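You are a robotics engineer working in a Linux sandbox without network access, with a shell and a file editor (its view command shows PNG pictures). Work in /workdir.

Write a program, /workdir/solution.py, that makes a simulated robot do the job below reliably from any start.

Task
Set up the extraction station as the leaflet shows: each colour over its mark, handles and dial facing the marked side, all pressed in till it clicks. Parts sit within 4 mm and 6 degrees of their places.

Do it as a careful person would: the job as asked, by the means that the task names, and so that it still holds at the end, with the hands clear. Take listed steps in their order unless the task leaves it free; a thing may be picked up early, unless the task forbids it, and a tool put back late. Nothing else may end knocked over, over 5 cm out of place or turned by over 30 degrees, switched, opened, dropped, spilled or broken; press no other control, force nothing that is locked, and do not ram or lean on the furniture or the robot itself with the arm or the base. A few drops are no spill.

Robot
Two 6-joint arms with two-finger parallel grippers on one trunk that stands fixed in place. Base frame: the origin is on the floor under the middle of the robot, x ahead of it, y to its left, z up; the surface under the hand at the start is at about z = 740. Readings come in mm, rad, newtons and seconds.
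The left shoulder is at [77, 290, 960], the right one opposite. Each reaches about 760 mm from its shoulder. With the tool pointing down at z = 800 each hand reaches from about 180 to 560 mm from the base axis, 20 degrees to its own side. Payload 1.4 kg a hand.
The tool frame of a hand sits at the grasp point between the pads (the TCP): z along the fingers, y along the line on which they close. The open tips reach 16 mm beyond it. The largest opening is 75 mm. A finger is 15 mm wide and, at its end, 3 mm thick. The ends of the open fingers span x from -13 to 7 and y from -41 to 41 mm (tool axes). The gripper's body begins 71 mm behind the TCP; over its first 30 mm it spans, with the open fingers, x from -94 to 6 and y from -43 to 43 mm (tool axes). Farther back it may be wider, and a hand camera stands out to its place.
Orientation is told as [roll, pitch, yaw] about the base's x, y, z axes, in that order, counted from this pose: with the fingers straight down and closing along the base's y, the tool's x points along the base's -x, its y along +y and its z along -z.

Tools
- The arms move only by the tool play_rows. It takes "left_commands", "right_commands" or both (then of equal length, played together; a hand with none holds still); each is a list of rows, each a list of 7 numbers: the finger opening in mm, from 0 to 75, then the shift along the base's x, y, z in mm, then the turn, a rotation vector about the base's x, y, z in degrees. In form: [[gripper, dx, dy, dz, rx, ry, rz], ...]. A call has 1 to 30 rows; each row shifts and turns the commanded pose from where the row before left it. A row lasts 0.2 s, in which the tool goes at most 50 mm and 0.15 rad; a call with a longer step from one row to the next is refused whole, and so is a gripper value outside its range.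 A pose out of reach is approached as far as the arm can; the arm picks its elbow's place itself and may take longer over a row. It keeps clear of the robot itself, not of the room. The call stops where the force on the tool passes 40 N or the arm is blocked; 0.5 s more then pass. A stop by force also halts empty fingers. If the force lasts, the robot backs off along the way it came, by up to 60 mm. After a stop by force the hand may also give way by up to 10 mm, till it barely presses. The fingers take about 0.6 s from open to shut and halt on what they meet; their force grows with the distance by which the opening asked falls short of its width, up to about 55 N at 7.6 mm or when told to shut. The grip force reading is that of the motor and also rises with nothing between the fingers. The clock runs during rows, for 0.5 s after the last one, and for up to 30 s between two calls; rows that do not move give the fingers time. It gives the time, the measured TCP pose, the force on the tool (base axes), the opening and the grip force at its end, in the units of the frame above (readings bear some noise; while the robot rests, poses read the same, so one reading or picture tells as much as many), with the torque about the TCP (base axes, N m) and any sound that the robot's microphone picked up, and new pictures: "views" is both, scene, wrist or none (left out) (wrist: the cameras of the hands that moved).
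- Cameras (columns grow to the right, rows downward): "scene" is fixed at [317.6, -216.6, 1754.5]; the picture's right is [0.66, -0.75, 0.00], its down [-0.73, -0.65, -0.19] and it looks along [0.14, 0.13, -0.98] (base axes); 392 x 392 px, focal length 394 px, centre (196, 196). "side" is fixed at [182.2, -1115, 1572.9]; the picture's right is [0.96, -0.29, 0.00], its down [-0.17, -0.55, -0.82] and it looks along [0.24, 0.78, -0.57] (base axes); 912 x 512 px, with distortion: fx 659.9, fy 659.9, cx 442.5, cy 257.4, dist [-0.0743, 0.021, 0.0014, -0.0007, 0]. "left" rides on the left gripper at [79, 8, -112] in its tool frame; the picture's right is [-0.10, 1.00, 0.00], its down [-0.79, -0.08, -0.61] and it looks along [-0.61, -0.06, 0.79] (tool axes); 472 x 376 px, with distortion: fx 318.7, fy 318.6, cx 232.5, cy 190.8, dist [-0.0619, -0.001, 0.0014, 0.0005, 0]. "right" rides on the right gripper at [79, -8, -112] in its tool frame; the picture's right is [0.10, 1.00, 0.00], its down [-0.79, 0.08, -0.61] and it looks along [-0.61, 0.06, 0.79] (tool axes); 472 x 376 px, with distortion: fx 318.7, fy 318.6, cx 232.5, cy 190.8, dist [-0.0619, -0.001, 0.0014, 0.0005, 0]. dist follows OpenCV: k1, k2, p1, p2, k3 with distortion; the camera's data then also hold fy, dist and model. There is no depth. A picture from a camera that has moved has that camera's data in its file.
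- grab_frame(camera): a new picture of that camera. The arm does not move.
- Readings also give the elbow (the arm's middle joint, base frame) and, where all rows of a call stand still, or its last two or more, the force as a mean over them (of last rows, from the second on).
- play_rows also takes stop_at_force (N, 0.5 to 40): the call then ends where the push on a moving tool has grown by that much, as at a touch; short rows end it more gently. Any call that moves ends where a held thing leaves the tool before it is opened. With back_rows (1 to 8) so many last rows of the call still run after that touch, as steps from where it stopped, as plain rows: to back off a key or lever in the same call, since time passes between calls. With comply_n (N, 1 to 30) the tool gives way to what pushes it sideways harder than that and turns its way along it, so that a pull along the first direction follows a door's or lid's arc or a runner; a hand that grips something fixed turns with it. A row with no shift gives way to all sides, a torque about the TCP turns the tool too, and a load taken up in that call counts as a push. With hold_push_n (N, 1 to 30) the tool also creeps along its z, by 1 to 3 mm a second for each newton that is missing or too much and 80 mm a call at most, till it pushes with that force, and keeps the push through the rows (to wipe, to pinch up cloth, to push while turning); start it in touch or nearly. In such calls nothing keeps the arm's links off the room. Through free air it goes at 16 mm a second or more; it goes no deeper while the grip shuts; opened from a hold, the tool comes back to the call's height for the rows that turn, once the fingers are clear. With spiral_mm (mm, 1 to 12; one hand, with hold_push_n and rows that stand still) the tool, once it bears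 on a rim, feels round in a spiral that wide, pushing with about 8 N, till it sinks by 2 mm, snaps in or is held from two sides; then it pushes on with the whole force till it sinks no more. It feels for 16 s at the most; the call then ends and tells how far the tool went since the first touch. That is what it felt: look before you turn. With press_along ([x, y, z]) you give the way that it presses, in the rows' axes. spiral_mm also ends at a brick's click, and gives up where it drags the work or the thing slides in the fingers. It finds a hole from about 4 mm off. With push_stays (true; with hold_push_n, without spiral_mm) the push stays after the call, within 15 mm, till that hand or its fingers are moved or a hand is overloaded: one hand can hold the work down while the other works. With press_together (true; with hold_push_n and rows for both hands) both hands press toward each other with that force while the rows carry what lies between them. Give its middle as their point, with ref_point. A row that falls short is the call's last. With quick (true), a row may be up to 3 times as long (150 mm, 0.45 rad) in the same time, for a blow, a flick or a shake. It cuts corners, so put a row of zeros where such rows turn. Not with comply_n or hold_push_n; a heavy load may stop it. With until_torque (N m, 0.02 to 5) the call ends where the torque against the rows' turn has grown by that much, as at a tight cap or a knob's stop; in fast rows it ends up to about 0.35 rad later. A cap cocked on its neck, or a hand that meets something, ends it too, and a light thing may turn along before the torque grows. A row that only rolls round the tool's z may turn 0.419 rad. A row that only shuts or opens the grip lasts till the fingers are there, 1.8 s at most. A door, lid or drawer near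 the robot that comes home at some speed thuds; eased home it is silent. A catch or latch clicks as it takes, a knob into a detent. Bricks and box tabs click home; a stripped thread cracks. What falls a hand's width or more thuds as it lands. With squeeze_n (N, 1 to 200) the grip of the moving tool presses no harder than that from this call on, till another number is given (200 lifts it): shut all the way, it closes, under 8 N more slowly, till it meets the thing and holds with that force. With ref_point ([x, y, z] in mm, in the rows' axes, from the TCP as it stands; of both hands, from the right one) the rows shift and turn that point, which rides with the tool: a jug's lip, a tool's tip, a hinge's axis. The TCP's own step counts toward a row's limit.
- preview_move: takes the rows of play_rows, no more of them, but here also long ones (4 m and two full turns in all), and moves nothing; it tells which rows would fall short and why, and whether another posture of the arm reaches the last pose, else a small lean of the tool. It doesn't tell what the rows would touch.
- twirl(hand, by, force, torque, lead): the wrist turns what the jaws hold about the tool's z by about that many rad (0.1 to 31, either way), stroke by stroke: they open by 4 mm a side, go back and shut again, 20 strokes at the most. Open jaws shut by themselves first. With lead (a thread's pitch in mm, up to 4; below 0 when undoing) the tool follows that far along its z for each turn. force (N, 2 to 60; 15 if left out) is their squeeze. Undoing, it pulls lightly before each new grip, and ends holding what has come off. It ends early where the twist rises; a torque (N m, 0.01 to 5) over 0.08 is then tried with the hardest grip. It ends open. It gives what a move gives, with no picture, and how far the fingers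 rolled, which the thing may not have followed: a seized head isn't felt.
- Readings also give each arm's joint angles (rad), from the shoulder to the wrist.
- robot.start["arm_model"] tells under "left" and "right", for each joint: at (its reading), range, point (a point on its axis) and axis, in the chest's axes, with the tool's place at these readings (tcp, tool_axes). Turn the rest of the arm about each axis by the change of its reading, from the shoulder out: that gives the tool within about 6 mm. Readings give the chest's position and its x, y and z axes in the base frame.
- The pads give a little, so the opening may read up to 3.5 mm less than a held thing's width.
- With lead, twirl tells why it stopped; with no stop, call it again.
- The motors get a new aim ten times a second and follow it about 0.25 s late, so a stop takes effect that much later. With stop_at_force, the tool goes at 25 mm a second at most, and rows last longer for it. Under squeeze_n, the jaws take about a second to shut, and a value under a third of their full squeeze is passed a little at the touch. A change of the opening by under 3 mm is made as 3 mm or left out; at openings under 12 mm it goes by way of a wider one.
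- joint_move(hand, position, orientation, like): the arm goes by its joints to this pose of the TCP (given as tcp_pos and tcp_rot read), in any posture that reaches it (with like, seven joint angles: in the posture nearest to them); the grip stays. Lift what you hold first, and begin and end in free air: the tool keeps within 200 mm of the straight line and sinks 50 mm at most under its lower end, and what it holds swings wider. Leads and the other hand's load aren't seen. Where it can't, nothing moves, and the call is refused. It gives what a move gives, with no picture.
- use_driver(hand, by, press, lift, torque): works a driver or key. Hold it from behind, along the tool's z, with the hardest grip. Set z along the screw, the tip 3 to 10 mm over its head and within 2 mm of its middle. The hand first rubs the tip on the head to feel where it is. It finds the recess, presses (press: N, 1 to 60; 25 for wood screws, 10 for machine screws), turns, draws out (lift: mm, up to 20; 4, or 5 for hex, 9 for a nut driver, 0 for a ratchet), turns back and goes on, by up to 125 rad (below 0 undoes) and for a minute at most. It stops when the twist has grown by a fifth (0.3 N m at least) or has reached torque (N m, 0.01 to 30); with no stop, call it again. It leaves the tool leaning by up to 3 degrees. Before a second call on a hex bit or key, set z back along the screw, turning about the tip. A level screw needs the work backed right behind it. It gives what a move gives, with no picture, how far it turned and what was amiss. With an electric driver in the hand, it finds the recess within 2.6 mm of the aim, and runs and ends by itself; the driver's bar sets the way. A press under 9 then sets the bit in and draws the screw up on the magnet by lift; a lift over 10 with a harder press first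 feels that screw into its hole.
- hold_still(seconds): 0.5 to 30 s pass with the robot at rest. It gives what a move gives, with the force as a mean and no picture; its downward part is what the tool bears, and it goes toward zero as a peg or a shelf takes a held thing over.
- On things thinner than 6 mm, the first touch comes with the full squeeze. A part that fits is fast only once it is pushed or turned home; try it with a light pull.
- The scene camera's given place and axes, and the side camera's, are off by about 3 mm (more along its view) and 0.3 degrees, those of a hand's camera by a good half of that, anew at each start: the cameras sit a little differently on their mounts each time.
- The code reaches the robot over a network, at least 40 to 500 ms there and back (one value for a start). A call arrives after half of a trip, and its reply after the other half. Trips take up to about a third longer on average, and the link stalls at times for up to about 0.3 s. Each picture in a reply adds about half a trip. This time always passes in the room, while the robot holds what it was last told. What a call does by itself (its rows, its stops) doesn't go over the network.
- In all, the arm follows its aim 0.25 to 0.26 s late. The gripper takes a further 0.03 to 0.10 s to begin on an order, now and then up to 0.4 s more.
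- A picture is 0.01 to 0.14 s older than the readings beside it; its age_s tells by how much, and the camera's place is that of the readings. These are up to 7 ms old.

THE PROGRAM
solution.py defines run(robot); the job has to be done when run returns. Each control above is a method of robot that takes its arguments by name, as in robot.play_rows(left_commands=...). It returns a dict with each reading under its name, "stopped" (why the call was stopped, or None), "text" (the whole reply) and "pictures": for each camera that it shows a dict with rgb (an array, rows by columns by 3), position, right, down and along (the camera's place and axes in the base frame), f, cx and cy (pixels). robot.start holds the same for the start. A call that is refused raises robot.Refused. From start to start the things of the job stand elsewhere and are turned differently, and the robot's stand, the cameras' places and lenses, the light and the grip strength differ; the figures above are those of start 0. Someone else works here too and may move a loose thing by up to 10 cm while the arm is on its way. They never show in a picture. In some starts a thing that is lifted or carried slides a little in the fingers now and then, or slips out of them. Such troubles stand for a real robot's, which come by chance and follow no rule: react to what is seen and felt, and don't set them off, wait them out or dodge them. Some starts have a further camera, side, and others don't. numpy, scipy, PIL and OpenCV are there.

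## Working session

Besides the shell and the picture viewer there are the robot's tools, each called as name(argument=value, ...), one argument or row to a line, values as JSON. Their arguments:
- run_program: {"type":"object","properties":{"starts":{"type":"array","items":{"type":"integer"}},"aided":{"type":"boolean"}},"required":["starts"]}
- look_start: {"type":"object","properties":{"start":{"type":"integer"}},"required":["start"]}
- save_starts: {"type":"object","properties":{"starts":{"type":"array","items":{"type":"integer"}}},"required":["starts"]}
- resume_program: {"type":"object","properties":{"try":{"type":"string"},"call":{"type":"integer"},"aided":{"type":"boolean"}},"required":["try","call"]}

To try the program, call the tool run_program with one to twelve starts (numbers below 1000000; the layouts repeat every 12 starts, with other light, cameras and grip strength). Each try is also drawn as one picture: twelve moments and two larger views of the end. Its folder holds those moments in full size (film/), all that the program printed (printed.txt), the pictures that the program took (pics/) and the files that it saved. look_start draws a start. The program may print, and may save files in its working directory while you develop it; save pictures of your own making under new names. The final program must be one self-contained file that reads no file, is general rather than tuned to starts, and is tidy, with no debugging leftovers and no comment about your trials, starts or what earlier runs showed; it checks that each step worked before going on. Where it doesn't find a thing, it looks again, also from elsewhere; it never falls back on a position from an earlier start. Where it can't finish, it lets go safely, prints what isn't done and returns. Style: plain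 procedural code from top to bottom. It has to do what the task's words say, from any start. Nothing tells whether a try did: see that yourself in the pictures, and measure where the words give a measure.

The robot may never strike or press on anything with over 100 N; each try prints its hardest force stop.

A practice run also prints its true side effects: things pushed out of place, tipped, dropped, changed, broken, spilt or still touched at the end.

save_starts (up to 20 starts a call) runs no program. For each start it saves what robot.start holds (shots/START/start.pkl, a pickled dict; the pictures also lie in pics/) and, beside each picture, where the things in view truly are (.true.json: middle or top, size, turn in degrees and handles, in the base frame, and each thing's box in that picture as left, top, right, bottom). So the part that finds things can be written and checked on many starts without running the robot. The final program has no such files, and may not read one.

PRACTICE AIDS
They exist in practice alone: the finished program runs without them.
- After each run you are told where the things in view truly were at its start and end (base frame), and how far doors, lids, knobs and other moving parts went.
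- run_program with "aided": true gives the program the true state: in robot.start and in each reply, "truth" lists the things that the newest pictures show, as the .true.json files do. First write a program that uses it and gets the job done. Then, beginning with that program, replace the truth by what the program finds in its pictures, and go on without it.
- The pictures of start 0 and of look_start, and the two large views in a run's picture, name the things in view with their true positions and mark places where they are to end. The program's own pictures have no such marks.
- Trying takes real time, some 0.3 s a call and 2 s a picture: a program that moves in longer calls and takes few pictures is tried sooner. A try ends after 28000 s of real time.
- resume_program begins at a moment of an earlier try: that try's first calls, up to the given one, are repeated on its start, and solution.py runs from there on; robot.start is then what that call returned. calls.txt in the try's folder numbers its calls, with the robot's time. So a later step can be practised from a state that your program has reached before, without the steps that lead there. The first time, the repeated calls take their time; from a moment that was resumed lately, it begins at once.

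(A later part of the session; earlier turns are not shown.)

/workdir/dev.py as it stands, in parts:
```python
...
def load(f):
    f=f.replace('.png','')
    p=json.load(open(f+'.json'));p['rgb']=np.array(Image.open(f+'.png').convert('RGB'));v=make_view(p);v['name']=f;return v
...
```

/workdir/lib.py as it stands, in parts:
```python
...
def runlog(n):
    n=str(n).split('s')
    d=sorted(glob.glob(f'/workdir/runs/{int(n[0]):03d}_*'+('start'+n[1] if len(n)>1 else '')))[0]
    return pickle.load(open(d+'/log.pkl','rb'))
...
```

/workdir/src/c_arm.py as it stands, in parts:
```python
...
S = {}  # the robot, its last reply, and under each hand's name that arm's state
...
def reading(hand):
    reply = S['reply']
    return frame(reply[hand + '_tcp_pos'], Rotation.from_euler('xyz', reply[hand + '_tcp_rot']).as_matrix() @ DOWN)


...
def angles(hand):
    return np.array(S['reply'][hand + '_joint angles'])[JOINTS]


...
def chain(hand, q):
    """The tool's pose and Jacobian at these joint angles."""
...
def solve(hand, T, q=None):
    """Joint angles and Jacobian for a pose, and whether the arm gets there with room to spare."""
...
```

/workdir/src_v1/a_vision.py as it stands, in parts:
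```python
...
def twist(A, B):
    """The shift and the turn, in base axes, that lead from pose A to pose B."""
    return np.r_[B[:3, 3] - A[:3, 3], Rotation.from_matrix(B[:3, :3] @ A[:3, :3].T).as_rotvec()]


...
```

```bash
cd /workdir && cat src/a_vision.py
```

```text
"""Sets up the extraction station: rack, tubes, top, stopcocks, cartridges, gauge.

Poses are 4 x 4 matrices in mm. A thing's frame has its origin under its middle, X toward the
blue end and Z up; marks, handles and dial face its -Y. An arm's readings are off by some degrees,
so each arm keeps its own map of the things and works from what its camera sees from close by.
"""
from itertools import permutations

import cv2
import numpy as np
from scipy.ndimage import map_coordinates
from scipy.spatial.transform import Rotation

X, Y, Z = np.eye(3)
RED, YELLOW, BLUE, COLOUR, LIGHT, DARK, EDGE = range(7)
COLOURS = ('red', 'yellow', 'blue')
STATIONS = (-48, 0, 48)
BENCH = 740.0
inv, norm = np.linalg.inv, np.linalg.norm


# ---------------------------------------------------------------- geometry

def unit(v):
    return v / (norm(v, axis=-1, keepdims=True) + 1e-12)


def turn(v):
    return Rotation.from_rotvec(v).as_matrix()


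def frame(p=(0, 0, 0), R=np.eye(3)):
    T = np.eye(4)
    T[:3, :3], T[:3, 3] = R, p
    return T


def flat(p, yaw=0.0):
    return frame(p, turn(Z * np.radians(yaw)))


def apply(T, p):
    return np.asarray(p, float) @ T[:3, :3].T + T[:3, 3]


def heading(T):
    return np.degrees(np.arctan2(T[1, 0], T[0, 0]))


def twist(A, B):
    """The shift and the turn, in base axes, that lead from pose A to pose B."""
    return np.r_[B[:3, 3] - A[:3, 3], Rotation.from_matrix(B[:3, :3] @ A[:3, :3].T).as_rotvec()]


def twisted(T, d):
    return frame(T[:3, 3] + d[:3], turn(d[3:]) @ T[:3, :3])


def corners(lo, hi):
    return np.array([(x, y, z) for x in (lo[0], hi[0]) for y in (lo[1], hi[1]) for z in (lo[2], hi[2])], float)


# ---------------------------------------------------------------- pictures

def make_view(picture):
    rgb = picture['rgb'].astype(np.float32)
    r, g, b = np.moveaxis(rgb, 2, 0)
    hues = [r - np.maximum(g, b), np.minimum(r, g) - b, b - np.maximum(r, g)]
    light = .7 * r + .3 * g
    axes = np.array([picture['right'], picture['down'], picture['along']], float).T
    return dict(T=frame(picture['position'], Rotation.from_matrix(axes).as_matrix()),
                rgb=picture['rgb'],  #DBG
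                f=np.array([picture['f'], picture.get('fy', picture['f'])]),
                c=np.array([picture['cx'], picture['cy']]),
                dist=np.array(picture.get('dist', np.zeros(5)), float),
                maps=np.array(hues + [np.max(hues, 0), light, -light, light]),
                value=rgb.max(2), free=np.ones(light.shape, np.uint8))


def project(view, p):
    c = apply(inv(view['T']), p)
    z = np.maximum(c[..., 2], 1.0)
    x, y = np.clip(c[..., 0] / z, -1.3, 1.3), np.clip(c[..., 1] / z, -1.3, 1.3)
    k1, k2, p1, p2, k3 = view['dist']
    r = x * x + y * y
    s = 1 + r * (k1 + r * (k2 + r * k3))
    u = x * s + 2 * p1 * x * y + p2 * (r + 2 * x * x)
    v = y * s + 2 * p2 * x * y + p1 * (r + 2 * y * y)
    return np.stack([u, v], -1) * view['f'] + view['c']


def in_sight(view, uv):
    h, w = view['free'].shape
    u, v = np.round(uv[..., 0]).astype(int), np.round(uv[..., 1]).astype(int)
    return (u > 2) & (u < w - 3) & (v > 2) & (v < h - 3) & (view['free'][v.clip(0, h - 1), u.clip(0, w - 1)] > 0)


def covered(view, bodies, margin=3):
    """The view without what lies behind these convex bodies, each given by its corners."""
    free = view['free'].copy()
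    for body in bodies:
        hull = cv2.convexHull(np.round(project(view, body)).astype(np.int32))
        cv2.fillConvexPoly(free, hull, 0)
        cv2.polylines(free, [hull], True, 0, 2 * margin)
    return dict(view, free=free)


def gripper_bodies(H, opening):
    tip = [(7.5, 0, 16), (7.5, 1.5, 16), (-6, 0, 17), (8, 6.2, -13), (8, 0, -13), (-24, 0, -13)]
    root = tip[3:] + [(8, 23.4, -54), (8, 25, -70), (8, 0, -70), (-50, 0, -44)]
    bodies = [(np.array(part) + Y * opening / 2) * [1, side, 1] for part in (tip, root) for side in (-1, 1)]
    return [apply(H, body) for body in bodies + [corners((-20, -60, -80), (8, 60, -58))]]


# ---------------------------------------------------------------- contours
# A contour point is a row: place (3), tangent (3), the way to the side on which its channel
# reads higher (3), channel, shown. A model gives, for an eye in its frame, such rows and the
# solids that may hide them: boxes (low, high) and upright cylinders (x, y, radius, z0, z1).

def contour(p, tangent, inward, channel, shown=True):
    k = len(p)
    return np.column_stack([p, np.broadcast_to(tangent, (k, 3)), np.broadcast_to(inward, (k, 3)),
                            np.full(k, channel), np.broadcast_to(shown, k)])


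def line(a, b, inward, channel, shown=True, k=8):
    a, b = np.array(a, float), np.array(b, float)
    return contour(a + np.outer((np.arange(k) + 1) / (k + 1), b - a), unit(b - a), inward, channel, shown)


def spokes(k, axis=Z):
    t = (np.arange(k) + .5) * 2 * np.pi / k
    return np.outer(np.cos(t), X) + np.outer(np.sin(t), np.cross(axis, X))


def circle(centre, r, side, channel, k=24, axis=Z, shown=True):
    e = spokes(k, axis)
    return contour(centre + r * e, np.cross(axis, e), side * e, channel, shown)


def rim(eye, centre, r, up, channel, half=1, k=20):
    """The near (half 1) or far (half -1) arc of a circle round an upright cylinder."""
    e = spokes(k)
    return contour(centre + r * e, np.cross(Z, e), up * Z, channel, half * (e @ unit((eye - centre) * [1, 1, 0])) > .3)


def flanks(eye, foot, r, z0, z1, channel, k=6):
    """The two straight outlines of an upright cylinder."""
    d = (eye - foot) * [1, 1, 0]
    s = min(r / norm(d), .9)
    sides = [s * unit(d) + side * np.sqrt(1 - s * s) * np.cross(Z, unit(d)) for side in (-1, 1)]
    return np.vstack([line(foot + r * e + z0 * Z, foot + r * e + z1 * Z, -e, channel, k=k) for e in sides])


def outline(eye, lo, hi, channel, trim=0.0, k=10):
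    """The level edges of a box that bound it as seen from the eye."""
    box, out = np.array([lo, hi], float), []
    for axis, side in ((0, -1), (0, 1), (1, -1), (1, 1)):
        a, b, inward = box[1].copy(), box[1].copy(), -side * np.eye(3)[axis]
        a[axis] = b[axis] = box[(side + 1) // 2, axis]
        a[1 - axis], b[1 - axis] = box[0, 1 - axis] + trim, box[1, 1 - axis] - trim
        if side * (eye[axis] - a[axis]) > 0:
            a[2], b[2], inward = box[0, 2], box[0, 2], Z
        out.append(line(a, b, inward, channel, k=k))
    return np.vstack(out)


def joined(*pieces):
    """One model made of several, each given as (model, place)."""
    def model(eye):
        rows, solids = [], []
        for piece, place in pieces:
            place = np.array(place, float)
            c, s = piece(eye - place)
            rows.append(c + np.r_[place, np.zeros(8)])
            solids += [b + (place if len(b) == 2 else place[[0, 1, 0, 2, 2]] * [1, 1, 0, 1, 1]) for b in map(np.array, s)]
        return np.vstack(rows), solids
    return model


def obstacle(model):
    """A model that only hides things."""
    return lambda eye: (np.zeros((0, 11)), model(eye)[1])


def hidden(eye, p, solids):
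    d = eye - p + 1e-9
    length, out = norm(d, axis=1), np.zeros(len(p), bool)
    for solid in solids:
        if len(solid) == 2:
            a, b = (solid[0] - p) / d, (solid[1] - p) / d
            t0, t1 = np.minimum(a, b).max(1), np.maximum(a, b).min(1)
        else:
            x, y, r, z0, z1 = solid
            o, dd = p[:, :2] - [x, y], (d[:, :2] ** 2).sum(1)
            mid = -(o * d[:, :2]).sum(1) / dd
            half = np.sqrt(np.maximum(mid ** 2 - ((o ** 2).sum(1) - r * r) / dd, 0))
            a, b = (z0 - p[:, 2]) / d[:, 2], (z1 - p[:, 2]) / d[:, 2]
            t0, t1 = np.maximum(mid - half, np.minimum(a, b)), np.minimum(mid + half, np.maximum(a, b))
        out |= (t0 < 1) & ((t1 > t0) & (t0 * length > 3) | ((t1 - np.maximum(t0, 0)) * length > 6))
    return out


# ---------------------------------------------------------------- fitting

def find_edges(view, model, T, reach):
    """Looks across the model's contours, up to reach pixels, for the steps that they should show."""
    eye = apply(inv(T), view['T'][:3, 3])
    c, solids = model(eye)
    c = c[c[:, 10] > 0]
    uv = project(view, apply(T, c[:, :3]))
    along = unit(project(view, apply(T, c[:, :3] + .1 * c[:, 3:6])) - uv)
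    across = along[:, ::-1] * [1, -1]
    side = ((project(view, apply(T, c[:, :3] + c[:, 6:9])) - uv) * across).sum(1)
    keep = in_sight(view, uv) & (np.abs(side) > .1) & ~hidden(eye, c[:, :3], solids)
    c, uv, along, across = c[keep], uv[keep], along[keep], (across * np.sign(side)[:, None])[keep]
    s = np.arange(-reach - 1.5, reach + 1.51, .5)
    grid = uv[:, None, None] + s[:, None, None] * across[:, None, None] + np.c_[[-1, 0, 1]] * along[:, None, None]
    channel = np.broadcast_to(c[:, 9, None, None], grid.shape[:3])
    profile = map_coordinates(view['maps'], [channel, grid[..., 1], grid[..., 0]], order=1, mode='nearest').mean(2)
    level = map_coordinates(view['value'], [grid[:, 2:-2, 1, 1], grid[:, 2:-2, 1, 0]], order=1, mode='nearest')
    step = (profile[:, 4:] + profile[:, 3:-1] - profile[:, 1:-3] - profile[:, :-4]) / 2
    step = np.where(c[:, 9:10] == EDGE, np.abs(step), step)
    contrast, s, i = step / (level + 20), s[2:-2], np.arange(len(c))
    peak = (step[:, 1:-1] >= step[:, :-2]) & (step[:, 1:-1] > step[:, 2:]) & in_sight(view, grid[:, 3:-3, 1])
    k = np.argmax(peak * np.minimum(contrast[:, 1:-1], .25) * np.exp(-.5 * (s[1:-1] / reach) ** 2), 1) + 1
    before, at, after = step[i, k - 1], step[i, k], step[i, k + 1]
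    weight = peak[i, k - 1] * np.clip((contrast[i, k] - .03) / .07, 0, 1)
    offset = np.where(weight > 0, s[k] + .25 * (before - after) / np.minimum(before - 2 * at + after, -1e-6), 0)
    return c[:, :3], uv + offset[:, None] * across, across, weight


def fit(view, model, T0, spread=(25, 25, 25, 6, 6, 15), reaches=(11, 8, 5, 3, 2, 2), pivot=(0, 0, 0)):
    """Moves the model from T0 onto the picture's edges; spread (mm, degrees) is how far off T0 may be.

    Gives the pose, the share of the contour points in sight that were met, and their number."""
    def pose(d):
        R = turn(d[3:])
        return T0 @ frame(pivot - R @ pivot + d[:3], R)

    def miss(d):
        return ((project(view, apply(pose(d), points)) - uv) * across).sum(1)

    prior = np.diag(1 / np.r_[spread[:3], np.radians(spread[3:])] ** 2)
    d = np.zeros(6)
    for reach in reaches:
        points, uv, across, weight = find_edges(view, model, pose(d), reach)
        if weight.sum() < 6:
            return T0, 0.0, 0
        for scale in (reach / 2, reach / 3, reach / 4):
            e = miss(d)
            A = np.array([(miss(d + h) - e) / h.sum() for h in np.diag([.01] * 3 + [1e-4] * 3)]).T
            w = weight / (1 + (e / scale) ** 2) ** 2 / scale ** 2
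            d = d - np.linalg.solve(A.T @ (A * w[:, None]) + prior, A.T @ (w * e) + prior @ d)
    met = weight * (np.abs(miss(d)) < 1)
    return pose(d), met.mean(), met.sum()


def spot_maps(view):
    """For each channel that spots use, how clearly each free pixel shows it, from 0 to 1."""
    hues = view['maps'][:LIGHT] / (view['value'] + 20)
    hues = (hues - np.median(hues, axis=(1, 2), keepdims=True).clip(0) - .1) / .15
    dark = (.8 - view['maps'][LIGHT] / np.median(view['maps'][LIGHT][view['free'] > 0])) / .15
    return {channel: (np.clip(m, 0, 1) * view['free']).astype(np.float32)
            for channel, m in [*enumerate(hues), (DARK, dark)]}


def spread_out(layer, channel, sigma):
    layer = cv2.GaussianBlur(layer, (0, 0), sigma)
    return layer if channel == DARK else np.sqrt(np.minimum(layer, .4) / .4)


def aligned(view, spots, T, span=30):
    """T, moved by up to span mm across the line of sight to where its spots look most right."""
    maps = spot_maps(view)
    scale = view['f'][0] / max(apply(inv(view['T']), T[:3, 3])[2], 50)
    ticks = np.linspace(-span, span, 41) * scale
    du, dv = np.meshgrid(ticks, ticks)
    layers = {channel: spread_out(maps[channel], channel, 6 * scale) for channel in {spot[3] for spot in spots}}
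    score = 0
    for x, y, z, channel, weight in spots:
        u, v = project(view, apply(T, (x, y, z)))
        score = score + weight * map_coordinates(layers[channel], [v + dv, u + du], order=1)
    k = np.argmax(score)
    return frame(view['T'][:3, :3] @ [du.flat[k], dv.flat[k], 0] / scale) @ T


def search(view, spots, centre, span, level, count):
    """Upright poses round a centre at which a thing's spots (x, y, z, channel, weight) look right."""
    cell, pad = 3.0, 45
    n = int(span / cell)
    ticks = np.arange(-n - pad, n + pad + 1) * cell
    gx, gy = np.meshgrid(centre[0] + ticks, centre[1] + ticks, indexing='ij')
    maps = spot_maps(view)
    found = []
    for floor in (level - 22, level, level + 22):
        layers = {}
        for z, channel in {spot[2:4] for spot in spots}:
            uv = project(view, np.dstack([gx, gy, np.full_like(gx, floor + z)])).astype(np.float32)
            layers[z, channel] = spread_out(cv2.remap(maps[channel], uv[..., 0], uv[..., 1], cv2.INTER_LINEAR), channel, 7 / cell)
        for yaw in range(-180, 180, 6):
            score = 0
            for x, y, z, channel, weight in spots:
                i, j = np.round(apply(flat((0, 0, 0), yaw), (x, y, 0))[:2] / cell).astype(int) + pad
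                score = score + weight * layers[z, channel][i:i + 2 * n + 1, j:j + 2 * n + 1]
            for _ in range(2):
                i, j = np.unravel_index(score.argmax(), score.shape)
                found.append((score[i, j], flat((gx[i + pad, j + pad], gy[i + pad, j + pad], floor), yaw)))
                score[max(i - 15, 0):i + 16, max(j - 15, 0):j + 16] = -9
    poses = []
    for score, T in sorted(found, key=lambda f: -f[0]):
        if score > .9 and len(poses) < count and all(
                norm(twist(T, other) * [1, 1, .3, 0, 0, 100]) > 25 for other in poses):
            poses.append(T)
    return poses
```

```bash
cd /workdir && cat src/b_models.py; cat show.py; cat raw.py; ls runs
```

```text
# ---------------------------------------------------------------- the things

PORT = np.array([113, 0, 50.5])


def port_model(eye):
    foot = PORT * [1, 1, 0]
    c = [rim(eye, PORT, 8.5, -1, YELLOW, -1), flanks(eye, foot, 8.5, 41.2, 50.5, YELLOW, 3),
         rim(eye, foot + 41.2 * Z, 8.5, 1, YELLOW),
         circle(PORT - 1.5 * Z, 3.3, -1, DARK, 12, shown=spokes(12) @ unit((eye - PORT) * [1, 1, 0]) < 0),
         outline(eye, (84, -11.5, 23.8), (125, 11.5, 41.1), DARK, 2, 6)]
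    return np.vstack(c), [(113, 0, 8.5, 41.2, 47.6), ((84, -11.5, 23.8), (125, 11.5, 41.1))]


def tank_model(eye):
    port, solids = port_model(eye)
    c = [port, outline(eye, (-84, -42, 2), (84, 42, 92), EDGE, 2, 8)]
    for colour, x in enumerate(STATIONS):
        x0, x1, y, z0, z1 = x - 12.1, x + 12.1, -42.2, 9.4, 22
        c += [line((x0, y, z0), (x1, y, z0), Z, colour), line((x0, y, z1), (x1, y, z1), -Z, colour),
              line((x0, y, z0), (x0, y, z1), X, colour, k=5), line((x1, y, z0), (x1, y, z1), -X, colour, k=5)]
    c += [circle(np.array([x, y, .5]), 7, -1, DARK, 12) for x in (-74, 74) for y in (-33, 33)]
    a, b = np.array([-108, 0, 33]), np.array([-90, 0, 33])
    e = unit(np.cross(X, eye - a))
    c += [line(a + side * 3.6 * e, b + side * 3.6 * e, -side * e, YELLOW, k=6) for side in (-1, 1)]
    return np.vstack(c), solids


def rack_model(eye):
    c = [outline(eye, (-72.5, -25, 36.7), (72.5, 25, 42.2), LIGHT, 9), outline(eye, (-76.5, -34, 0), (76.5, 34, 5), LIGHT, 9)]
    for colour, x in enumerate(STATIONS):
        centre = np.array([x, 0, 42.2])
        c += [circle(centre, 13, -1, colour, 32), circle(centre, 9.2, 1, colour, 32)]
    for foot in (-24 * X, 24 * X):
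        c += [flanks(eye, foot, 5.8, 44, 76, DARK), rim(eye, foot + 42.2 * Z, 5.8, 1, DARK, k=12),
              rim(eye, foot + 80 * Z, 4.6, -1, DARK, -1, k=12)]
    return np.vstack(c), [(-24, 0, 6.3, 42.2, 80), (24, 0, 6.3, 42.2, 80), ((-72.5, -25, 36.7), (72.5, 25, 42.2)),
                          ((-72, -20, 4), (-66, 20, 41)), ((66, -20, 4), (72, 20, 41))]


def top_model(eye):
    c = [outline(eye, (-85, -43, 12), (85, 43, 20), LIGHT, 6)]
    for colour, x in enumerate(STATIONS):
        centre = np.array([x, 0, 37])
        c += [circle(centre, 11.3, -1, colour, 32), circle(centre, 7.4, 1, colour, 32), circle(centre, 3, -1, DARK, 12)]
    for side in (-1, 1):
        c += [line((-68, 13 * side, 37), (68, 13 * side, 37), -side * Y, LIGHT, side * eye[1] > 30),
              line((-79, 43 * side, 20), (79, 43 * side, 20), -side * Y, LIGHT, side * eye[1] > 90)]
        peg = np.array([72 * side, 30 * np.sign(eye[1]), 0])
        for angle in (-1, 1):
            e = turn(angle * Z) @ unit((eye - peg) * [1, 1, 0])
            c.append(line(peg + 2.2 * e, peg + 5.3 * e + 4 * Z, -e, DARK, k=7))
    return np.vstack(c), [((-68, -13, 20), (68, 13, 37)), ((-84, -42, 13), (84, 42, 19))]


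def block_model(eye):
    return outline(eye, (-66, -88, 0), (66, 88, 26), DARK, 8, 16), [((-65, -87, 1), (65, 87, 25.5))]


def band(eye, r, z0, z1, colour, k=6):
    return np.vstack([flanks(eye, 0 * Z, r, z0, z1, colour, k), rim(eye, z0 * Z, r, 1, colour)])


def tube_model(eye, colour):
    return np.vstack([band(eye, 8.1, 52.4, 70, colour), rim(eye, 70 * Z, 8.1, -1, colour),
                      flanks(eye, 0 * Z, 8.1, 14, 50, LIGHT)]), [(0, 0, 8.2, 8, 75)]


def cartridge_model(eye, colour):
    return np.vstack([band(eye, 7.8, 42.3, 57.9, colour), rim(eye, 57.9 * Z, 7.8, -1, colour),
                      circle(66 * Z, 6.4, 1, LIGHT, 16), rim(eye, 66 * Z, 9.3, -1, LIGHT, -1),
                      flanks(eye, 0 * Z, 7.6, 9, 42, LIGHT, 10), rim(eye, 8.5 * Z, 7.6, 1, LIGHT)]), [(0, 0, 7.5, 9, 63)]


def stopcock_model(eye, colour):
    lo, hi = np.array([-2.1, -15.8, 9.4]), np.array([2.1, -10.2, 26.5])
    c = [band(eye, 6.9, 26.5, 34.7, colour, 4), rim(eye, 34.7 * Z, 6.9, -1, colour, -1), outline(eye, lo, hi, colour, .5, 3)]
    for p in corners(lo, hi)[::2]:
        out = np.sign(p - (lo + hi) / 2) * [1, 1, 0]
        facing = out * (eye - p) > 0
        c.append(line(p, p + Z * 17.1, -unit(out), colour, facing[0] != facing[1], 5))
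    return np.vstack(c), [(0, 0, 6.9, 8, 33), (lo, hi)]


def gauge_model(eye, colour):
    centre = 41 * Z
    lean = spokes(32, Y) @ unit(eye - centre)
    return np.vstack([circle(centre - 7.8 * Y, 18, -1, LIGHT, 32, Y, eye[1] < -20),
                      circle(centre + 7.8 * Y, 19.8, -1, DARK, 32, Y, lean * eye[1] < -.15 * abs(eye[1])),
                      circle(centre - 7.8 * Y, 19.8, -1, DARK, 32, Y, lean * eye[1] > .15 * abs(eye[1]))]), []


# For each kind of part: its model, radius and length; over its foot, the height of its colour and of
# the grip; in the stand, its row, its foot's height and its hole's radius; at the station, what takes
# it, its foot's height there, how deep it goes in, and the opening with which the fingers leave it.
PARTS = {kind: dict(zip('model r length band grip row foot hole host seat depth leave'.split(), values)) for kind, values in dict(
    tube=(tube_model, 8.1, 75, 61, 73, 22, 12, 8.6, 'rack', 4.0, 38, 20),
    stopcock=(stopcock_model, 6.9, 35, 31, 31, -66, 18, 3.0, 'top', 29.0, 8, 34),
    cartridge=(cartridge_model, 7.8, 66, 50, 48, -22, 4, 8.3, 'top', 55.7, 8, 34),
    gauge=(gauge_model, 19.8, 61, 41, 45, 66, 18, 3.3, 'tank', 42.6, 8, 46)).items()}


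def part_model(part):
    return lambda eye: part['model'](eye, part['colour'])


def hole_model(part):
    return lambda eye: (circle((26 - part['foot']) * Z, part['hole'], -1, DARK, 16), [])


def part_corners(part):
    return corners((-part['r'], -part['r'], 0), (part['r'], part['r'], part['length']))


def seat_of(part):
    return np.array([PORT[0] if part['kind'] == 'gauge' else STATIONS[part['colour']], 0, part['seat']])


def full_stock():
    return [dict(spec, kind=kind, colour=COLOUR, at='stand', place=np.array([x, spec['row'], spec['foot']]))
            for kind, spec in PARTS.items() for x in ([0] if kind == 'gauge' else [-44, 0, 44])]


def stand_model(parts):
    return joined((block_model, 0 * Z), *[((part_model if p['at'] == 'stand' else hole_model)(p), p['place']) for p in parts])


def stand_spots(parts):
    spots = [(*p['place'][:2], p['foot'] + p['band'], p['colour'], .5) for p in parts if p['at'] == 'stand' and p['kind'] != 'gauge']
    spots += [(x, y, 20, DARK, .25) for x in (-58, -22, 22, 58) for y in (-80, -44, 0, 44, 80)]
    return spots + [(x, y, 20, DARK, -.15) for x in (-84, 84) for y in (-60, 0, 60)] + [
        (x, y, 20, DARK, -.15) for x in (-40, 0, 40) for y in (-115, 110)]


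def ring_spots(y, z):
    return [(x, y, z, colour, 1) for colour, x in enumerate(STATIONS)]
from lib import *
# show.py run scale ids...
L,V=runlog(sys.argv[1]);s=float(sys.argv[2]);ims=[]
for i in map(int,sys.argv[3:]):
    v=getview(V[i]);it=[]
    for name,T,sh,met,stock,done in V[i].get('fits',[]):
        S.update(parts=[dict(p,**PARTS[p['kind']]) for p in stock],done=done);it.append((port_model if name=='port' else model_of(name)[0] if isinstance(name,str) else part_model(dict(PARTS[name[0]],colour=name[1])),T))
    im=draw(v,it,s,crop=False);cv2.putText(im,'#%d %s'%(i,V[i]['hand']),(5,25),0,.8,(255,255,0),2);ims.append(im)
sheet(ims)
from lib import *
# raw.py run scale x0 y0 x1 y1 ids...   (upright picture coordinates)
L,V=runlog(sys.argv[1]);s=float(sys.argv[2]);x0,y0,x1,y1=map(int,sys.argv[3:7]);ims=[]
for i in map(int,sys.argv[7:]):
    im=np.ascontiguousarray(getview(V[i])['rgb'][::-1,::-1][y0:y1,x0:x1])
    im=cv2.resize(im,None,fx=s,fy=s,interpolation=cv2.INTER_CUBIC);cv2.putText(im,'#%d'%i,(5,25),0,.8,(255,255,0),2);ims.append(im)
sheet(ims)
002_start0
003_start0
004_start0
005_start0
006_start0
007_start1
008_start1
009_start1
010_start1
011_start1
012_start1
013_start1
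015_start0
016_start0
016_start2
016_start3
017_start0
018_start3
019_start5
```

```bash
cd /workdir && awk '/red_cartridge calls/{f=1} f' runs/019_start5/printed.txt | grep -v "see #" | head -150
```

```text
[191 430s] ===== red_cartridge calls so far 275
[192 434s] approach stand pitch 15.00 off [-2.4 -1.2 -9.1  1.8 -0.9 -0.7]
[193 436s] approach stand pitch 15.00 off [ 0.3 -2.6  3.  -0.4 -0.4 -0.3]
[194 438s]   at grasp [-0.9  2.1 -3.3]
[195 440s] grip gauge 38.60 [([521.0, 139.0, 789.0], -89.0, 2)]
[195 440s]   held [ 0.1  1.1  4.4  1.3 -2.4  0.6] middle 0.24 -1.74
[197 445s]    follow [-0.1 -0.3  0.2 -0.1  0.1  0.3] 38.60 [([271.0, -72.0, 907.0], -162.0, 3)]
[198 449s]    follow [-0.  -0.   0.1  0.1  0.  -0. ] 38.60 [([293.0, -135.0, 854.0], -161.0, 0)]
[198 449s]   hover off [ -3.3  -0.8 -25.7  -0.2   0.3  -0.4]
[199 451s] settle left [-1.   0.6  0.4] [ 0.   0.1 -0.2] sag [ -1.1 -15.   15.  -13.1   0.6  -5.2]
[199 451s]    follow [ 0. -0.  0.  0. -0. -0.] 38.60 [([292.0, -136.0, 828.0], -161.0, 0)]
[199 451s]   hover off [-1.8 -0.3  1.3  0.2 -0.2  0.3]
[200 454s]   down [ 0.7 -1.7  7.6 -0.5  0.  -0.2] [([291.0, -138.0, 821.0], -161.0, 1)]
[201 455s]   push 5 [-0.1 -1.3  6.9 -0.4  0.1 -0.1] [([291.0, -138.0, 821.0], -161.0, 1)] [([389.0, -101.0, 786.0], -161.0, 0)] [3.3, -2.7, 8.4]
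[202 456s]   push 10 [-0.5 -1.   5.3  0.   0.2 -0.1] [([291.0, -138.0, 821.0], -161.0, 0)] [([389.0, -101.0, 786.0], -161.0, 0)] [-2.0, 6.0, 12.7]
[203 457s]   push 13 [-0.9 -1.2  4.8  0.2  0.2 -0.1] [([291.0, -138.0, 821.0], -161.0, 0)] [([389.0, -101.0, 786.0], -161.0, 0)] [1.5, -1.8, 17.4]
[204 458s]   push 16 [-0.7 -1.1  3.7  0.6  0.3 -0.1] [([291.0, -138.0, 821.0], -161.0, 0)] [([389.0, -101.0, 786.0], -161.0, 0)] [-3.1, 6.1, 18.5]
[206 462s]    follow [-0.  -0.1  0.  -0.1  0.   0.1] 38.60 [([289.0, -135.0, 831.0], -161.0, 0)]
[206 462s]   hover off [ 0.6 -0.2 -2.8 -0.6 -0.1 -0.4]
[207 465s]   down [ 1.3 -1.9  7.3 -0.4 -0.  -0.1] [([292.0, -139.0, 822.0], -161.0, 1)]
[208 467s]   push 5 [ 0.6 -1.9  6.3 -0.3 -0.  -0.2] [([292.0, -139.0, 821.0], -161.0, 1)] [([389.0, -101.0, 786.0], -161.0, 0)] [2.2, -2.8, 10.2]
[209 468s]   push 10 [ 0.2 -1.8  5.2 -0.1 -0.  -0.2] [([292.0, -139.0, 821.0], -161.0, 1)] [([389.0, -101.0, 786.0], -161.0, 0)] [0.4, 0.8, 12.8]
[210 469s]   push 13 [ 0.2 -1.7  4.2  0.3  0.3 -0.1] [([292.0, -139.0, 821.0], -161.0, 0)] [([389.0, -101.0, 786.0], -161.0, 0)] [-2.2, 6.4, 15.4]
[211 470s]   push 16 [ 0.1 -1.7  3.5  0.7  0.4 -0.2] [([292.0, -140.0, 821.0], -161.0, 0)] [([389.0, -101.0, 786.0], -161.0, 0)] [-2.6, 4.2, 18.3]
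[213 474s]    follow [ 0.  -0.1  0.  -0.2 -0.  -0. ] 38.60 [([291.0, -137.0, 831.0], -161.0, 0)]
[213 474s]   hover off [-0.9  0.8 -2.9 -0.5 -0.2 -0. ]
[214 477s]   down [ 2.1 -2.1  7.  -0.5  0.1  0. ] [([292.0, -136.0, 821.0], -161.0, 1)]
[215 479s]   push 5 [ 1.8 -1.8  6.1 -0.3  0.   0. ] [([292.0, -136.0, 821.0], -161.0, 1)] [([389.0, -101.0, 786.0], -161.0, 0)] [3.5, -4.2, 9.7]
[216 480s]   push 10 [ 1.2 -1.6  4.8 -0.1 -0.   0. ] [([292.0, -136.0, 821.0], -161.0, 1)] [([389.0, -101.0, 786.0], -161.0, 0)] [-0.2, 2.9, 12.7]
[217 481s]   push 13 [ 0.8 -1.6  4.   0.3  0.3 -0. ] [([292.0, -137.0, 821.0], -161.0, 0)] [([389.0, -101.0, 786.0], -161.0, 0)] [-1.7, 5.1, 15.6]
[218 482s]   push 16 [ 0.9 -1.6  3.4  0.4  0.4 -0. ] [([292.0, -137.0, 821.0], -161.0, 0)] [([389.0, -101.0, 786.0], -161.0, 0)] [-1.9, 2.7, 18.8]
[220 486s]    follow [ 0.  -0.   0.  -0.1 -0.   0. ] 38.60 [([289.0, -131.0, 829.0], -161.0, 1)]
[220 486s]   hover off [ 0.7 -4.  -0.2 -0.9 -0.7  0.2]
[221 488s] settle left [-3.   1.3 -1. ] [0.2 0.  0.2] sag [  1.2 -15.   15.  -15.    2.1  -1.6]
[221 488s]    follow [-0.   0.  -0.  -0.   0.   0.1] 38.60 [([293.0, -137.0, 830.0], -161.0, 0)]
[221 488s]   hover off [-3.5  1.2 -1.9  0.1  0.2 -0.1]
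[222 491s] settle left [-2.1  1.1  1. ] [ 0.2 -0.2  0.1] sag [  3.4 -15.   15.  -15.    5.7   0.8]
[222 491s]    follow [ 0.  0.  0.  0. -0. -0.] 38.60 [([292.0, -137.0, 827.0], -161.0, 0)]
[222 491s]   hover off [-2.2  0.8  0.9  0.2 -0.3  0.2]
[223 493s] settle left [-0.9  2.2 -0.2] [ 0.   0.1 -0.2] sag [  2.9 -15.   15.  -15.    4.2  -0.7]
[223 493s]    follow [-0. -0.  0. -0.  0.  0.] 38.60 [([291.0, -138.0, 828.0], -161.0, 0)]
[223 493s]   no tank in #95
[224 500s]    follow [-0.   0.1 -0.   0.1  0.   0.1] 38.60 [([337.0, 127.0, 941.0], -103.0, 9)]
[224 500s]   hover off [ -40.  -263.7 -110.7   -6.6   -7.   -58.6]
Trouble with the gauge: the tank has been moved.
[226 503s]    follow [-0.   0.1  0.   0.1  0.   0.1] 38.60 [([523.0, 136.0, 912.0], -89.0, 0)]
[226 503s]   no stand in #97
[227 507s]    follow [ 0.  -0.1 -0.  -0.1 -0.  -0. ] 38.60 [([337.0, 128.0, 942.0], -102.0, 9)]
[228 511s]    follow [-0.  -0.   0.  -0.   0.   0.1] 38.60 [([521.0, 140.0, 825.0], -89.0, 0)]
[228 511s]   no stand in #99
[229 516s]    follow [ 0.   0.   0.   0.  -0.  -0.1] 38.60 [([335.0, 128.0, 940.0], -102.0, 9)]
[229 516s]   hover off [ 184.2   21.  -135.8   -3.    -8.5   13. ]
Trouble in backing off: the stand has been moved.
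[230 519s]    follow [ 0.1 -0.1 -0.  -0.1 -0.  -0.1] 38.60 [([283.0, -66.0, 908.0], -161.0, 2)]
[231 522s]    follow [-0.   0.   0.   0.   0.   0.1] 38.60 [([295.0, -138.0, 852.0], -161.0, 1)]
[231 522s]   hover off [ -4.8   2.5 -24.    0.2   0.6  -0.3]
[232 524s] settle left [-1.9  1.3 -1.4] [ 0.4  0.  -0.2] sag [  4.3 -15.   15.  -14.7   5.2  -1.4]
[232 524s]    follow [-0. -0.  0. -0.  0.  0.] 38.60 [([293.0, -136.0, 830.0], -161.0, 1)]
[232 524s]   hover off [-3.1  0.5 -1.7  0.6 -0.   0.2]
[233 526s] settle left [-0.6  2.2 -0.6] [0.1 0.5 0. ] sag [  2.7 -15.   15.  -14.8   1.8  -1.6]
[233 526s]    follow [-0. -0.  0. -0. -0. -0.] 38.60 [([290.0, -138.0, 829.0], -161.0, 1)]
[233 526s]   no tank in #104
[234 532s]    follow [-0.   0.1 -0.   0.   0.   0.1] 38.60 [([337.0, 126.0, 942.0], -103.0, 9)]
[234 532s]   hover off [ -40.  -262.6 -112.1   -6.4   -7.2  -58.6]
Trouble with the gauge: the tank has been moved.
[236 536s]    follow [-0.   0.1  0.   0.1  0.   0. ] 38.60 [([523.0, 142.0, 912.0], -90.0, 0)]
[236 536s]   no stand in #106
[237 540s]    follow [ 0.1 -0.1 -0.  -0.1 -0.  -0.1] 38.60 [([337.0, 127.0, 941.0], -102.0, 9)]
[238 544s]    follow [-0.  -0.1  0.  -0.   0.   0.1] 38.60 [([522.0, 141.0, 829.0], -89.0, 1)]
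[238 544s]   no stand in #108
[239 549s]    follow [ 0. -0. -0.  0. -0. -0.] 38.60 [([337.0, 128.0, 941.0], -102.0, 9)]
[239 549s]   hover off [ 182.6   20.1 -135.9   -2.2   -8.3   13.2]
Trouble in backing off: the stand has been moved.
[240 552s]    follow [ 0.  -0.1  0.  -0.1 -0.  -0.1] 38.60 [([282.0, -66.0, 907.0], -161.0, 2)]
[241 555s]    follow [-0.   0.   0.   0.   0.   0.1] 38.60 [([295.0, -137.0, 851.0], -161.0, 1)]
[241 555s]   hover off [ -5.1   1.6 -22.9  -0.    0.6  -0.2]
[242 557s] settle left [-1.2  1.7 -1.3] [0.3 0.1 0.2] sag [  3.2 -15.   15.  -15.    3.1   0.7]
[242 557s]    follow [ 0. -0.  0.  0. -0. -0.] 38.60 [([291.0, -137.0, 830.0], -162.0, 1)]
[242 557s]   no tank in #112
[243 564s]    follow [-0.   0.  -0.   0.   0.   0.1] 38.60 [([337.0, 127.0, 942.0], -103.0, 9)]
[243 564s]   hover off [ -39.8 -264.3 -111.8   -6.3   -7.4  -58.6]
Trouble with the gauge: the tank has been moved.
[245 567s]    follow [-0.   0.1  0.   0.1  0.   0.1] 38.60 [([523.0, 139.0, 913.0], -89.0, 0)]
[245 567s]   no stand in #114
[246 571s]    follow [ 0.  -0.1 -0.  -0.1 -0.  -0.1] 38.60 [([335.0, 129.0, 941.0], -102.0, 9)]
[247 575s]    follow [-0.  -0.   0.  -0.   0.   0.1] 38.60 [([523.0, 141.0, 826.0], -89.0, 1)]
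[247 575s]   no stand in #116
[248 580s]    follow [ 0.  -0.   0.   0.  -0.  -0.1] 38.60 [([337.0, 127.0, 941.0], -102.0, 9)]
[248 580s]   hover off [ 182.7   20.9 -136.1   -3.1   -8.3   12.8]
Trouble in backing off: the stand has been moved.
[249 583s]    follow [ 0.  -0.1 -0.  -0.1 -0.  -0.1] 38.60 [([282.0, -67.0, 907.0], -162.0, 2)]
[250 586s]    follow [-0.  0.  0.  0.  0.  0.] 38.60 [([295.0, -138.0, 853.0], -161.0, 1)]
[250 586s]   hover off [ -4.9   1.3 -24.3   0.1   0.2  -0.3]
[251 588s] settle left [-1.5  1.7 -1.9] [ 0.4  0.1 -0. ] sag [  4.2 -15.   15.  -14.8   4.3   1. ]
[251 588s]    follow [ 0. -0.  0.  0. -0.  0.] 38.60 [([292.0, -137.0, 830.0], -161.0, 1)]
[251 588s]   hover off [-2.4  1.3 -1.3  0.5  0.2  0.3]
[252 591s] settle left [-1.2  2.1 -2.5] [0.1 0.1 0.1] sag [  4.1 -15.   15.  -15.    4.2   2. ]
[252 591s]    follow [-0. -0.  0.  0.  0.  0.] 38.60 [([291.0, -138.0, 831.0], -161.0, 1)]
[252 591s]   no tank in #121
[253 597s]    follow [-0.   0.1 -0.   0.   0.   0.1] 38.60 [([338.0, 128.0, 940.0], -102.0, 9)]
[253 597s]   hover off [ -40.4 -264.8 -110.4   -6.6   -7.3  -59.1]
Trouble with the gauge: the tank has been moved.
[255 601s]    follow [-0.   0.1  0.   0.1  0.   0.1] 38.60 [([522.0, 140.0, 912.0], -89.0, 0)]
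[255 601s]   no stand in #123
[256 605s]    follow [ 0.1 -0.1 -0.  -0.1 -0.  -0.1] 38.60 [([335.0, 128.0, 941.0], -102.0, 9)]
[257 609s]    follow [-0.  -0.1  0.  -0.1  0.   0. ] 38.60 [([523.0, 142.0, 827.0], -89.0, 1)]
[257 609s]   no stand in #125
[258 613s]    follow [ 0.  0. -0.  0. -0. -0.] 38.60 [([336.0, 129.0, 941.0], -102.0, 9)]
[258 613s]   hover off [ 183.7   19.5 -135.    -2.7   -8.2   13. ]
Trouble in backing off: the stand has been moved.
left to do ['gauge']
[259 617s]    follow [-0.1  0.2 -0.   0.2  0.   0.2] 38.60 [([352.0, 101.0, 952.0], -165.0, 18)]
[259 617s]   sits blue tube [0. 0. 0. 0. 0. 0.] 0.00 [([350.0, -114.0, 787.0], -160.0, 0)] [([395.0, -99.0, 786.0], -161.0, 0)]
[259 617s]   sits red tube [0. 0. 0. 0. 0. 0.] 0.00 [([441.0, -83.0, 787.0], -161.0, 0)] [([395.0, -99.0, 786.0], -161.0, 0)]
[259 617s]   sits yellow tube [0. 0. 0. 0. 0. 0.] 0.00 [([395.0, -99.0, 787.0], -161.0, 0)] [([395.0, -99.0, 786.0], -161.0, 0)]
[259 617s]   sits yellow stopcock [0. 0. 0. 0. 0. 0.] 0.00 [([395.0, -95.0, 867.0], -162.0, 0)] [([397.0, -99.0, 838.0], -161.0, 0)]
[259 617s]   sits blue stopcock [0. 0. 0. 0. 0. 0.] 0.00 [([350.0, -110.0, 867.0], -158.0, 0)] [([397.0, -99.0, 838.0], -161.0, 0)]
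[259 617s]   sits red stopcock [0. 0. 0. 0. 0. 0.] 0.00 [([441.0, -79.0, 867.0], -159.0, 0)] [([397.0, -99.0, 838.0], -161.0, 0)]
[259 617s]   sits blue cartridge [0. 0. 0. 0. 0. 0.] 0.00 [([351.0, -114.0, 909.0], -161.0, 0)] [([397.0, -99.0, 838.0], -161.0, 0)]
[259 617s]   sits yellow cartridge [0. 0. 0. 0. 0. 0.] 0.00 [([397.0, -99.0, 909.0], -160.0, 0)] [([397.0, -99.0, 838.0], -161.0, 0)]
[259 617s]   sits red cartridge [0. 0. 0. 0. 0. 0.] 0.00 [([442.0, -84.0, 909.0], -163.0, 0)] [([397.0, -99.0, 838.0], -161.0, 0)]
[259 617s]   sits gauge [0. 0. 0. 0. 0. 0.] 0.00 [([352.0, 101.0, 952.0], -165.0, 18)] [([389.0, -101.0, 786.0], -161.0, 0)]
```

```bash
cd /workdir && cat lib.py && cat > an10.py <<'E'
from lib import *
import pickle
L,V=runlog(sys.argv[1]); st=pickle.load(open(sys.argv[2],'rb')); S.update(st)
np.set_printoptions(precision=1,suppress=True,linewidth=200)
hand=sys.argv[3]
prev=None
for i in range(int(sys.argv[4]),int(sys.argv[5])):
    l=L[i]; S['reply']=l['reply']; q=angles(hand); T,J=chain(hand,q)
    if hand+'_commands' not in l['args']: continue
    s=l['state'][hand]; e=twist(reading(hand),s['aim'])
    print(i+1,len(l['args'][hand+'_commands']),'q',np.round(q,2).tolist(),'trail',np.linalg.solve(J,e)*1e3,'lag',s['lag']*1e3,'sag',s['sag']*1e3,'sv',np.linalg.svd(J*np.array([1,1,1,200,200,200])[:,None])[1][-1].round())
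E
OMP_NUM_THREADS=1 python3 an10.py 19s5 runs/019_start5/state_red_cartridge.pkl left 190 225
```

```text
import sys,time,json,pickle,glob
dbg_resume=lambda r:False
for _f in ['a_vision','b_models','c_arm','e_steps']: exec(compile(open(f'/workdir/src/{_f}.py').read(),_f,'exec'))
from PIL import Image
np.set_printoptions(precision=1,suppress=True,linewidth=220)
class _R: start=pickle.load(open('/workdir/shots/0/start.pkl','rb'))
wake(_R)
def runlog(n):
    n=str(n).split('s')
    d=sorted(glob.glob(f'/workdir/runs/{int(n[0]):03d}_*'+('start'+n[1] if len(n)>1 else '')))[0]
    return pickle.load(open(d+'/log.pkl','rb'))
def getview(V):
    p=dict(V['picture']);p['rgb']=cv2.imdecode(p['rgb'],1)
    return covered(dict(make_view(p),T=V['T'],H=V['H']),gripper_bodies(V['H'],V['width']),5)
def draw(v,items,s=3,crop=True,margin=15,mask=False):
    im=v['rgb'].copy()
    if mask: im[v['free']==0,2]|=64
    im=cv2.resize(im,None,fx=s,fy=s,interpolation=cv2.INTER_CUBIC);al=[]
    for model,T in items:
        p,uv,n,w=find_edges(v,model,T,2)
        m=project(v,apply(T,p));al.append(m)
        for a,b,nn,ww in zip(m,uv,n,w):
            ok=ww>0.3 and abs((a-b)@nn)<1
            cv2.circle(im,tuple(np.round(((a+.5)*s-.5)*16).astype(int)),20,(0,255,0) if ok else (255,0,255),-1,cv2.LINE_AA,4)
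    al=np.vstack(al) if al else []
    if crop and len(al):
        lo=np.maximum(al.min(0)-margin,0).astype(int)*s;hi=(al.max(0)+margin).astype(int)*s
        im=im[lo[1]:hi[1],lo[0]:hi[0]]
    return np.ascontiguousarray(im[::-1,::-1])
def sheet(ims,out='v/a.png',W=1900):
    Sh=np.zeros((8000,W,3),np.uint8);x=y=h=0
    for im in ims:
        im=im[:,:W]
        if x+im.shape[1]>W:x=0;y+=h;h=0
        Sh[y:y+im.shape[0],x:x+im.shape[1]]=im;x+=im.shape[1]+4;h=max(h,im.shape[0]+4)
    Image.fromarray(Sh[:y+h]).save(out)
191 5 q [0.76, 0.88, 0.62, 1.11, 1.34, -0.37] trail [  0.6 -12.1  36.6 -13.3   1.5  -6.4] lag [  3.   13.  -12.    9.    3.5 -10. ] sag [ -1.6 -15.   15.  -13.1   1.2  -4.4] sv 24.0
192 18 q [0.32, 0.83, 1.13, 0.9, 1.64, 0.39] trail [ -4.3   5.5  37.  -24.    5.    2.4] lag [-6. 13. 12. -9.  7. 10.] sag [ -1.6 -15.   15.  -13.1   1.2  -4.4] sv 52.0
193 1 q [0.34, 0.82, 1.18, 0.85, 1.67, 0.39] trail [  3.7 -32.9  28.9 -23.6   5.5 -10.9] lag [  6. -13.  12.  -9.   7. -10.] sag [ -1.6 -15.   15.  -13.1   1.2  -4.4] sv 55.0
194 8 q [0.35, 0.86, 1.28, 0.7, 1.67, 0.39] trail [  1.9   7.2  21.9 -14.8  10.2   2.9] lag [ 6. 13. 12. -9.  7. 10.] sag [ -1.6 -15.   15.  -13.1   1.2  -4.4] sv 58.0
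195 2 q [0.35, 0.86, 1.28, 0.69, 1.67, 0.39] trail [ -0.3   7.2  19.9 -12.5   5.    0.8] lag [ 6. 13. 12. -9.  7. 10.] sag [ -1.6 -15.   15.  -13.1   1.2  -4.4] sv 58.0
196 7 q [0.35, 0.79, 1.07, 0.97, 1.68, 0.39] trail [  0.4 -34.   13.3  -8.6   2.2   3.6] lag [  6. -13. -12.   9.   7.  10.] sag [ -1.6 -15.   15.  -13.1   1.2  -4.4] sv 50.0
197 14 q [1.07, 0.52, 1.35, 0.95, 1.52, -0.13] trail [  8.1  -7.6  15.8 -10.1   0.1  -9.2] lag [  6.  13. -12.   9.  -7. -10.] sag [ -1.6 -15.   15.  -13.1   1.2  -4.4] sv 64.0
198 9 q [1.08, 0.84, 1.04, 0.94, 1.48, -0.1] trail [  2.4  -1.8  40.6 -32.1   3.1   2.5] lag [ 6. 13. 12. -9.  7. 10.] sag [ -1.6 -15.   15.  -13.1   1.2  -4.4] sv 48.0
199 5 q [1.08, 0.85, 1.12, 0.84, 1.48, -0.1] trail [  5.4  -6.   32.3 -22.3   7.2   4. ] lag [ 6. 13. 12. -9.  7. 10.] sag [ -1.6 -15.   15.  -13.1   1.2  -4.4] sv 52.0
200 9 q [1.09, 0.86, 1.14, 0.81, 1.48, -0.1] trail [  6.3   3.3  46.9 -40.3  13.6   8.2] lag [ 6. 13. 12. -9.  7. 10.] sag [ -1.1 -15.   15.  -13.1   0.6  -5.2] sv 52.0
201 3 q [1.09, 0.86, 1.14, 0.81, 1.48, -0.09] trail [  5.1  30.9  53.9 -11.7  17.4   3.9] lag [ 6. 13. 12. -9.  7. 10.] sag [ -1.1 -15.   15.  -13.1   0.6  -5.2] sv 52.0
202 3 q [1.09, 0.86, 1.13, 0.82, 1.48, -0.09] trail [ 4.1 53.9 79.2 -2.  20.2  2. ] lag [ 6. 13. 12. -9.  7. 10.] sag [ -1.1 -15.   15.  -13.1   0.6  -5.2] sv 52.0
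203 2 q [1.09, 0.87, 1.13, 0.82, 1.48, -0.09] trail [ 2.7 68.7 94.6  3.8 21.4  0.3] lag [ 6. 13. 12. -9.  7. 10.] sag [ -1.1 -15.   15.  -13.1   0.6  -5.2] sv 52.0
204 2 q [1.09, 0.87, 1.12, 0.83, 1.48, -0.09] trail [  3.   77.1 119.5   2.4  23.8   0. ] lag [ 6. 13. 12. -9.  7. 10.] sag [ -1.1 -15.   15.  -13.1   0.6  -5.2] sv 51.0
205 10 q [1.09, 0.87, 1.11, 0.84, 1.48, -0.09] trail [  5.1  -2.1  43.  -32.6   5.6   2.9] lag [ 6. 13. 12. -9.  7. 10.] sag [ -1.1 -15.   15.  -13.1   0.6  -5.2] sv 51.0
206 3 q [1.09, 0.85, 1.1, 0.87, 1.48, -0.09] trail [  4.3 -32.4  28.3  -7.1   5.3   3. ] lag [  6. -13.  12.   9.   7.  10.] sag [ -1.1 -15.   15.  -13.1   0.6  -5.2] sv 51.0
207 9 q [1.09, 0.86, 1.13, 0.81, 1.48, -0.1] trail [  6.4  -0.2  51.6 -42.1  11.4   7.2] lag [ 6. 13. 12. -9.  7. 10.] sag [ -1.1 -15.   15.  -13.1   0.6  -5.2] sv 52.0
208 3 q [1.09, 0.86, 1.13, 0.81, 1.48, -0.1] trail [  4.8  25.   61.9 -14.1  15.8   6.3] lag [ 6. 13. 12. -9.  7. 10.] sag [ -1.1 -15.   15.  -13.1   0.6  -5.2] sv 52.0
209 4 q [1.09, 0.86, 1.13, 0.81, 1.48, -0.1] trail [ 3.7 51.1 83.1  0.3 19.1  4.2] lag [ 6. 13. 12. -9.  7. 10.] sag [ -1.1 -15.   15.  -13.1   0.6  -5.2] sv 52.0
210 2 q [1.09, 0.87, 1.12, 0.83, 1.48, -0.1] trail [  4.1  59.2 109.5  -2.9  22.7   2.3] lag [ 6. 13. 12. -9.  7. 10.] sag [ -1.1 -15.   15.  -13.1   0.6  -5.2] sv 51.0
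211 2 q [1.09, 0.88, 1.1, 0.84, 1.48, -0.1] trail [  3.8  68.1 135.8  -6.   25.9   3.5] lag [ 6. 13. 12. -9.  7. 10.] sag [ -1.1 -15.   15.  -13.1   0.6  -5.2] sv 50.0
212 10 q [1.09, 0.88, 1.1, 0.84, 1.48, -0.1] trail [  6.6   2.1  32.8 -23.8   7.7   2.3] lag [ 6. 13. 12. -9.  7. 10.] sag [ -1.1 -15.   15.  -13.1   0.6  -5.2] sv 50.0
213 3 q [1.09, 0.85, 1.1, 0.86, 1.48, -0.1] trail [  5.7 -35.8  34.2  -9.6   7.2   5.2] lag [  6. -13.  12.   9.   7.  10.] sag [ -1.1 -15.   15.  -13.1   0.6  -5.2] sv 50.0
214 9 q [1.08, 0.84, 1.16, 0.8, 1.47, -0.1] trail [  8.3  -2.3  54.3 -42.5  13.2   6.3] lag [ 6. 13. 12. -9.  7. 10.] sag [ -1.1 -15.   15.  -13.1   0.6  -5.2] sv 53.0
215 3 q [1.09, 0.84, 1.16, 0.8, 1.48, -0.1] trail [  7.6  23.8  63.2 -13.6  17.    4.4] lag [ 6. 13. 12. -9.  7. 10.] sag [ -1.1 -15.   15.  -13.1   0.6  -5.2] sv 53.0
216 4 q [1.09, 0.85, 1.16, 0.8, 1.48, -0.1] trail [ 5.6 51.7 79.8  4.8 18.7  2.4] lag [ 6. 13. 12. -9.  7. 10.] sag [ -1.1 -15.   15.  -13.1   0.6  -5.2] sv 53.0
217 2 q [1.09, 0.86, 1.15, 0.81, 1.48, -0.1] trail [  5.3  58.8 108.1  -0.4  22.9   1.5] lag [ 6. 13. 12. -9.  7. 10.] sag [ -1.1 -15.   15.  -13.1   0.6  -5.2] sv 53.0
218 2 q [1.09, 0.86, 1.14, 0.82, 1.48, -0.1] trail [  6.   72.9 124.8   5.   27.8   1.6] lag [ 6. 13. 12. -9.  7. 10.] sag [ -1.1 -15.   15.  -13.1   0.6  -5.2] sv 52.0
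219 10 q [1.08, 0.86, 1.14, 0.82, 1.48, -0.1] trail [  6.3   2.   33.6 -25.5   6.2   3.9] lag [ 6. 13. 12. -9.  7. 10.] sag [ -1.1 -15.   15.  -13.1   0.6  -5.2] sv 52.0
220 3 q [1.08, 0.84, 1.13, 0.86, 1.48, -0.1] trail [  7.7 -42.6  36.8 -18.3   7.9   5.9] lag [  6. -13.  12.   9.   7.  10.] sag [ -1.1 -15.   15.  -13.1   0.6  -5.2] sv 52.0
221 5 q [1.08, 0.85, 1.12, 0.84, 1.48, -0.1] trail [  9.3 -11.3  47.1 -30.9  10.5  11.8] lag [ 6. 13. 12. -9.  7. 10.] sag [ -1.1 -15.   15.  -13.1   0.6  -5.2] sv 51.0
222 5 q [1.08, 0.85, 1.13, 0.83, 1.47, -0.1] trail [ 11.6 -11.8  40.5 -27.6  16.2  13.5] lag [ 6. 13. 12. -9.  7. 10.] sag [  1.2 -15.   15.  -15.    2.1  -1.6] sv 52.0
223 5 q [1.09, 0.85, 1.12, 0.84, 1.48, -0.09] trail [  8.3 -11.4  44.6 -30.1   9.8   7.6] lag [ 6. 13. 12. -9.  7. 10.] sag [  3.4 -15.   15.  -15.    5.7   0.8] sv 51.0
224 16 q [0.53, 0.24, 1.62, 1.11, 1.58, 0.35] trail [ -3.  -27.6  24.    2.5   7.4  11.1] lag [ -6. -13.  12.   9.   7.  10.] sag [  2.9 -15.   15.  -15.    4.2  -0.7] sv 83.0
```

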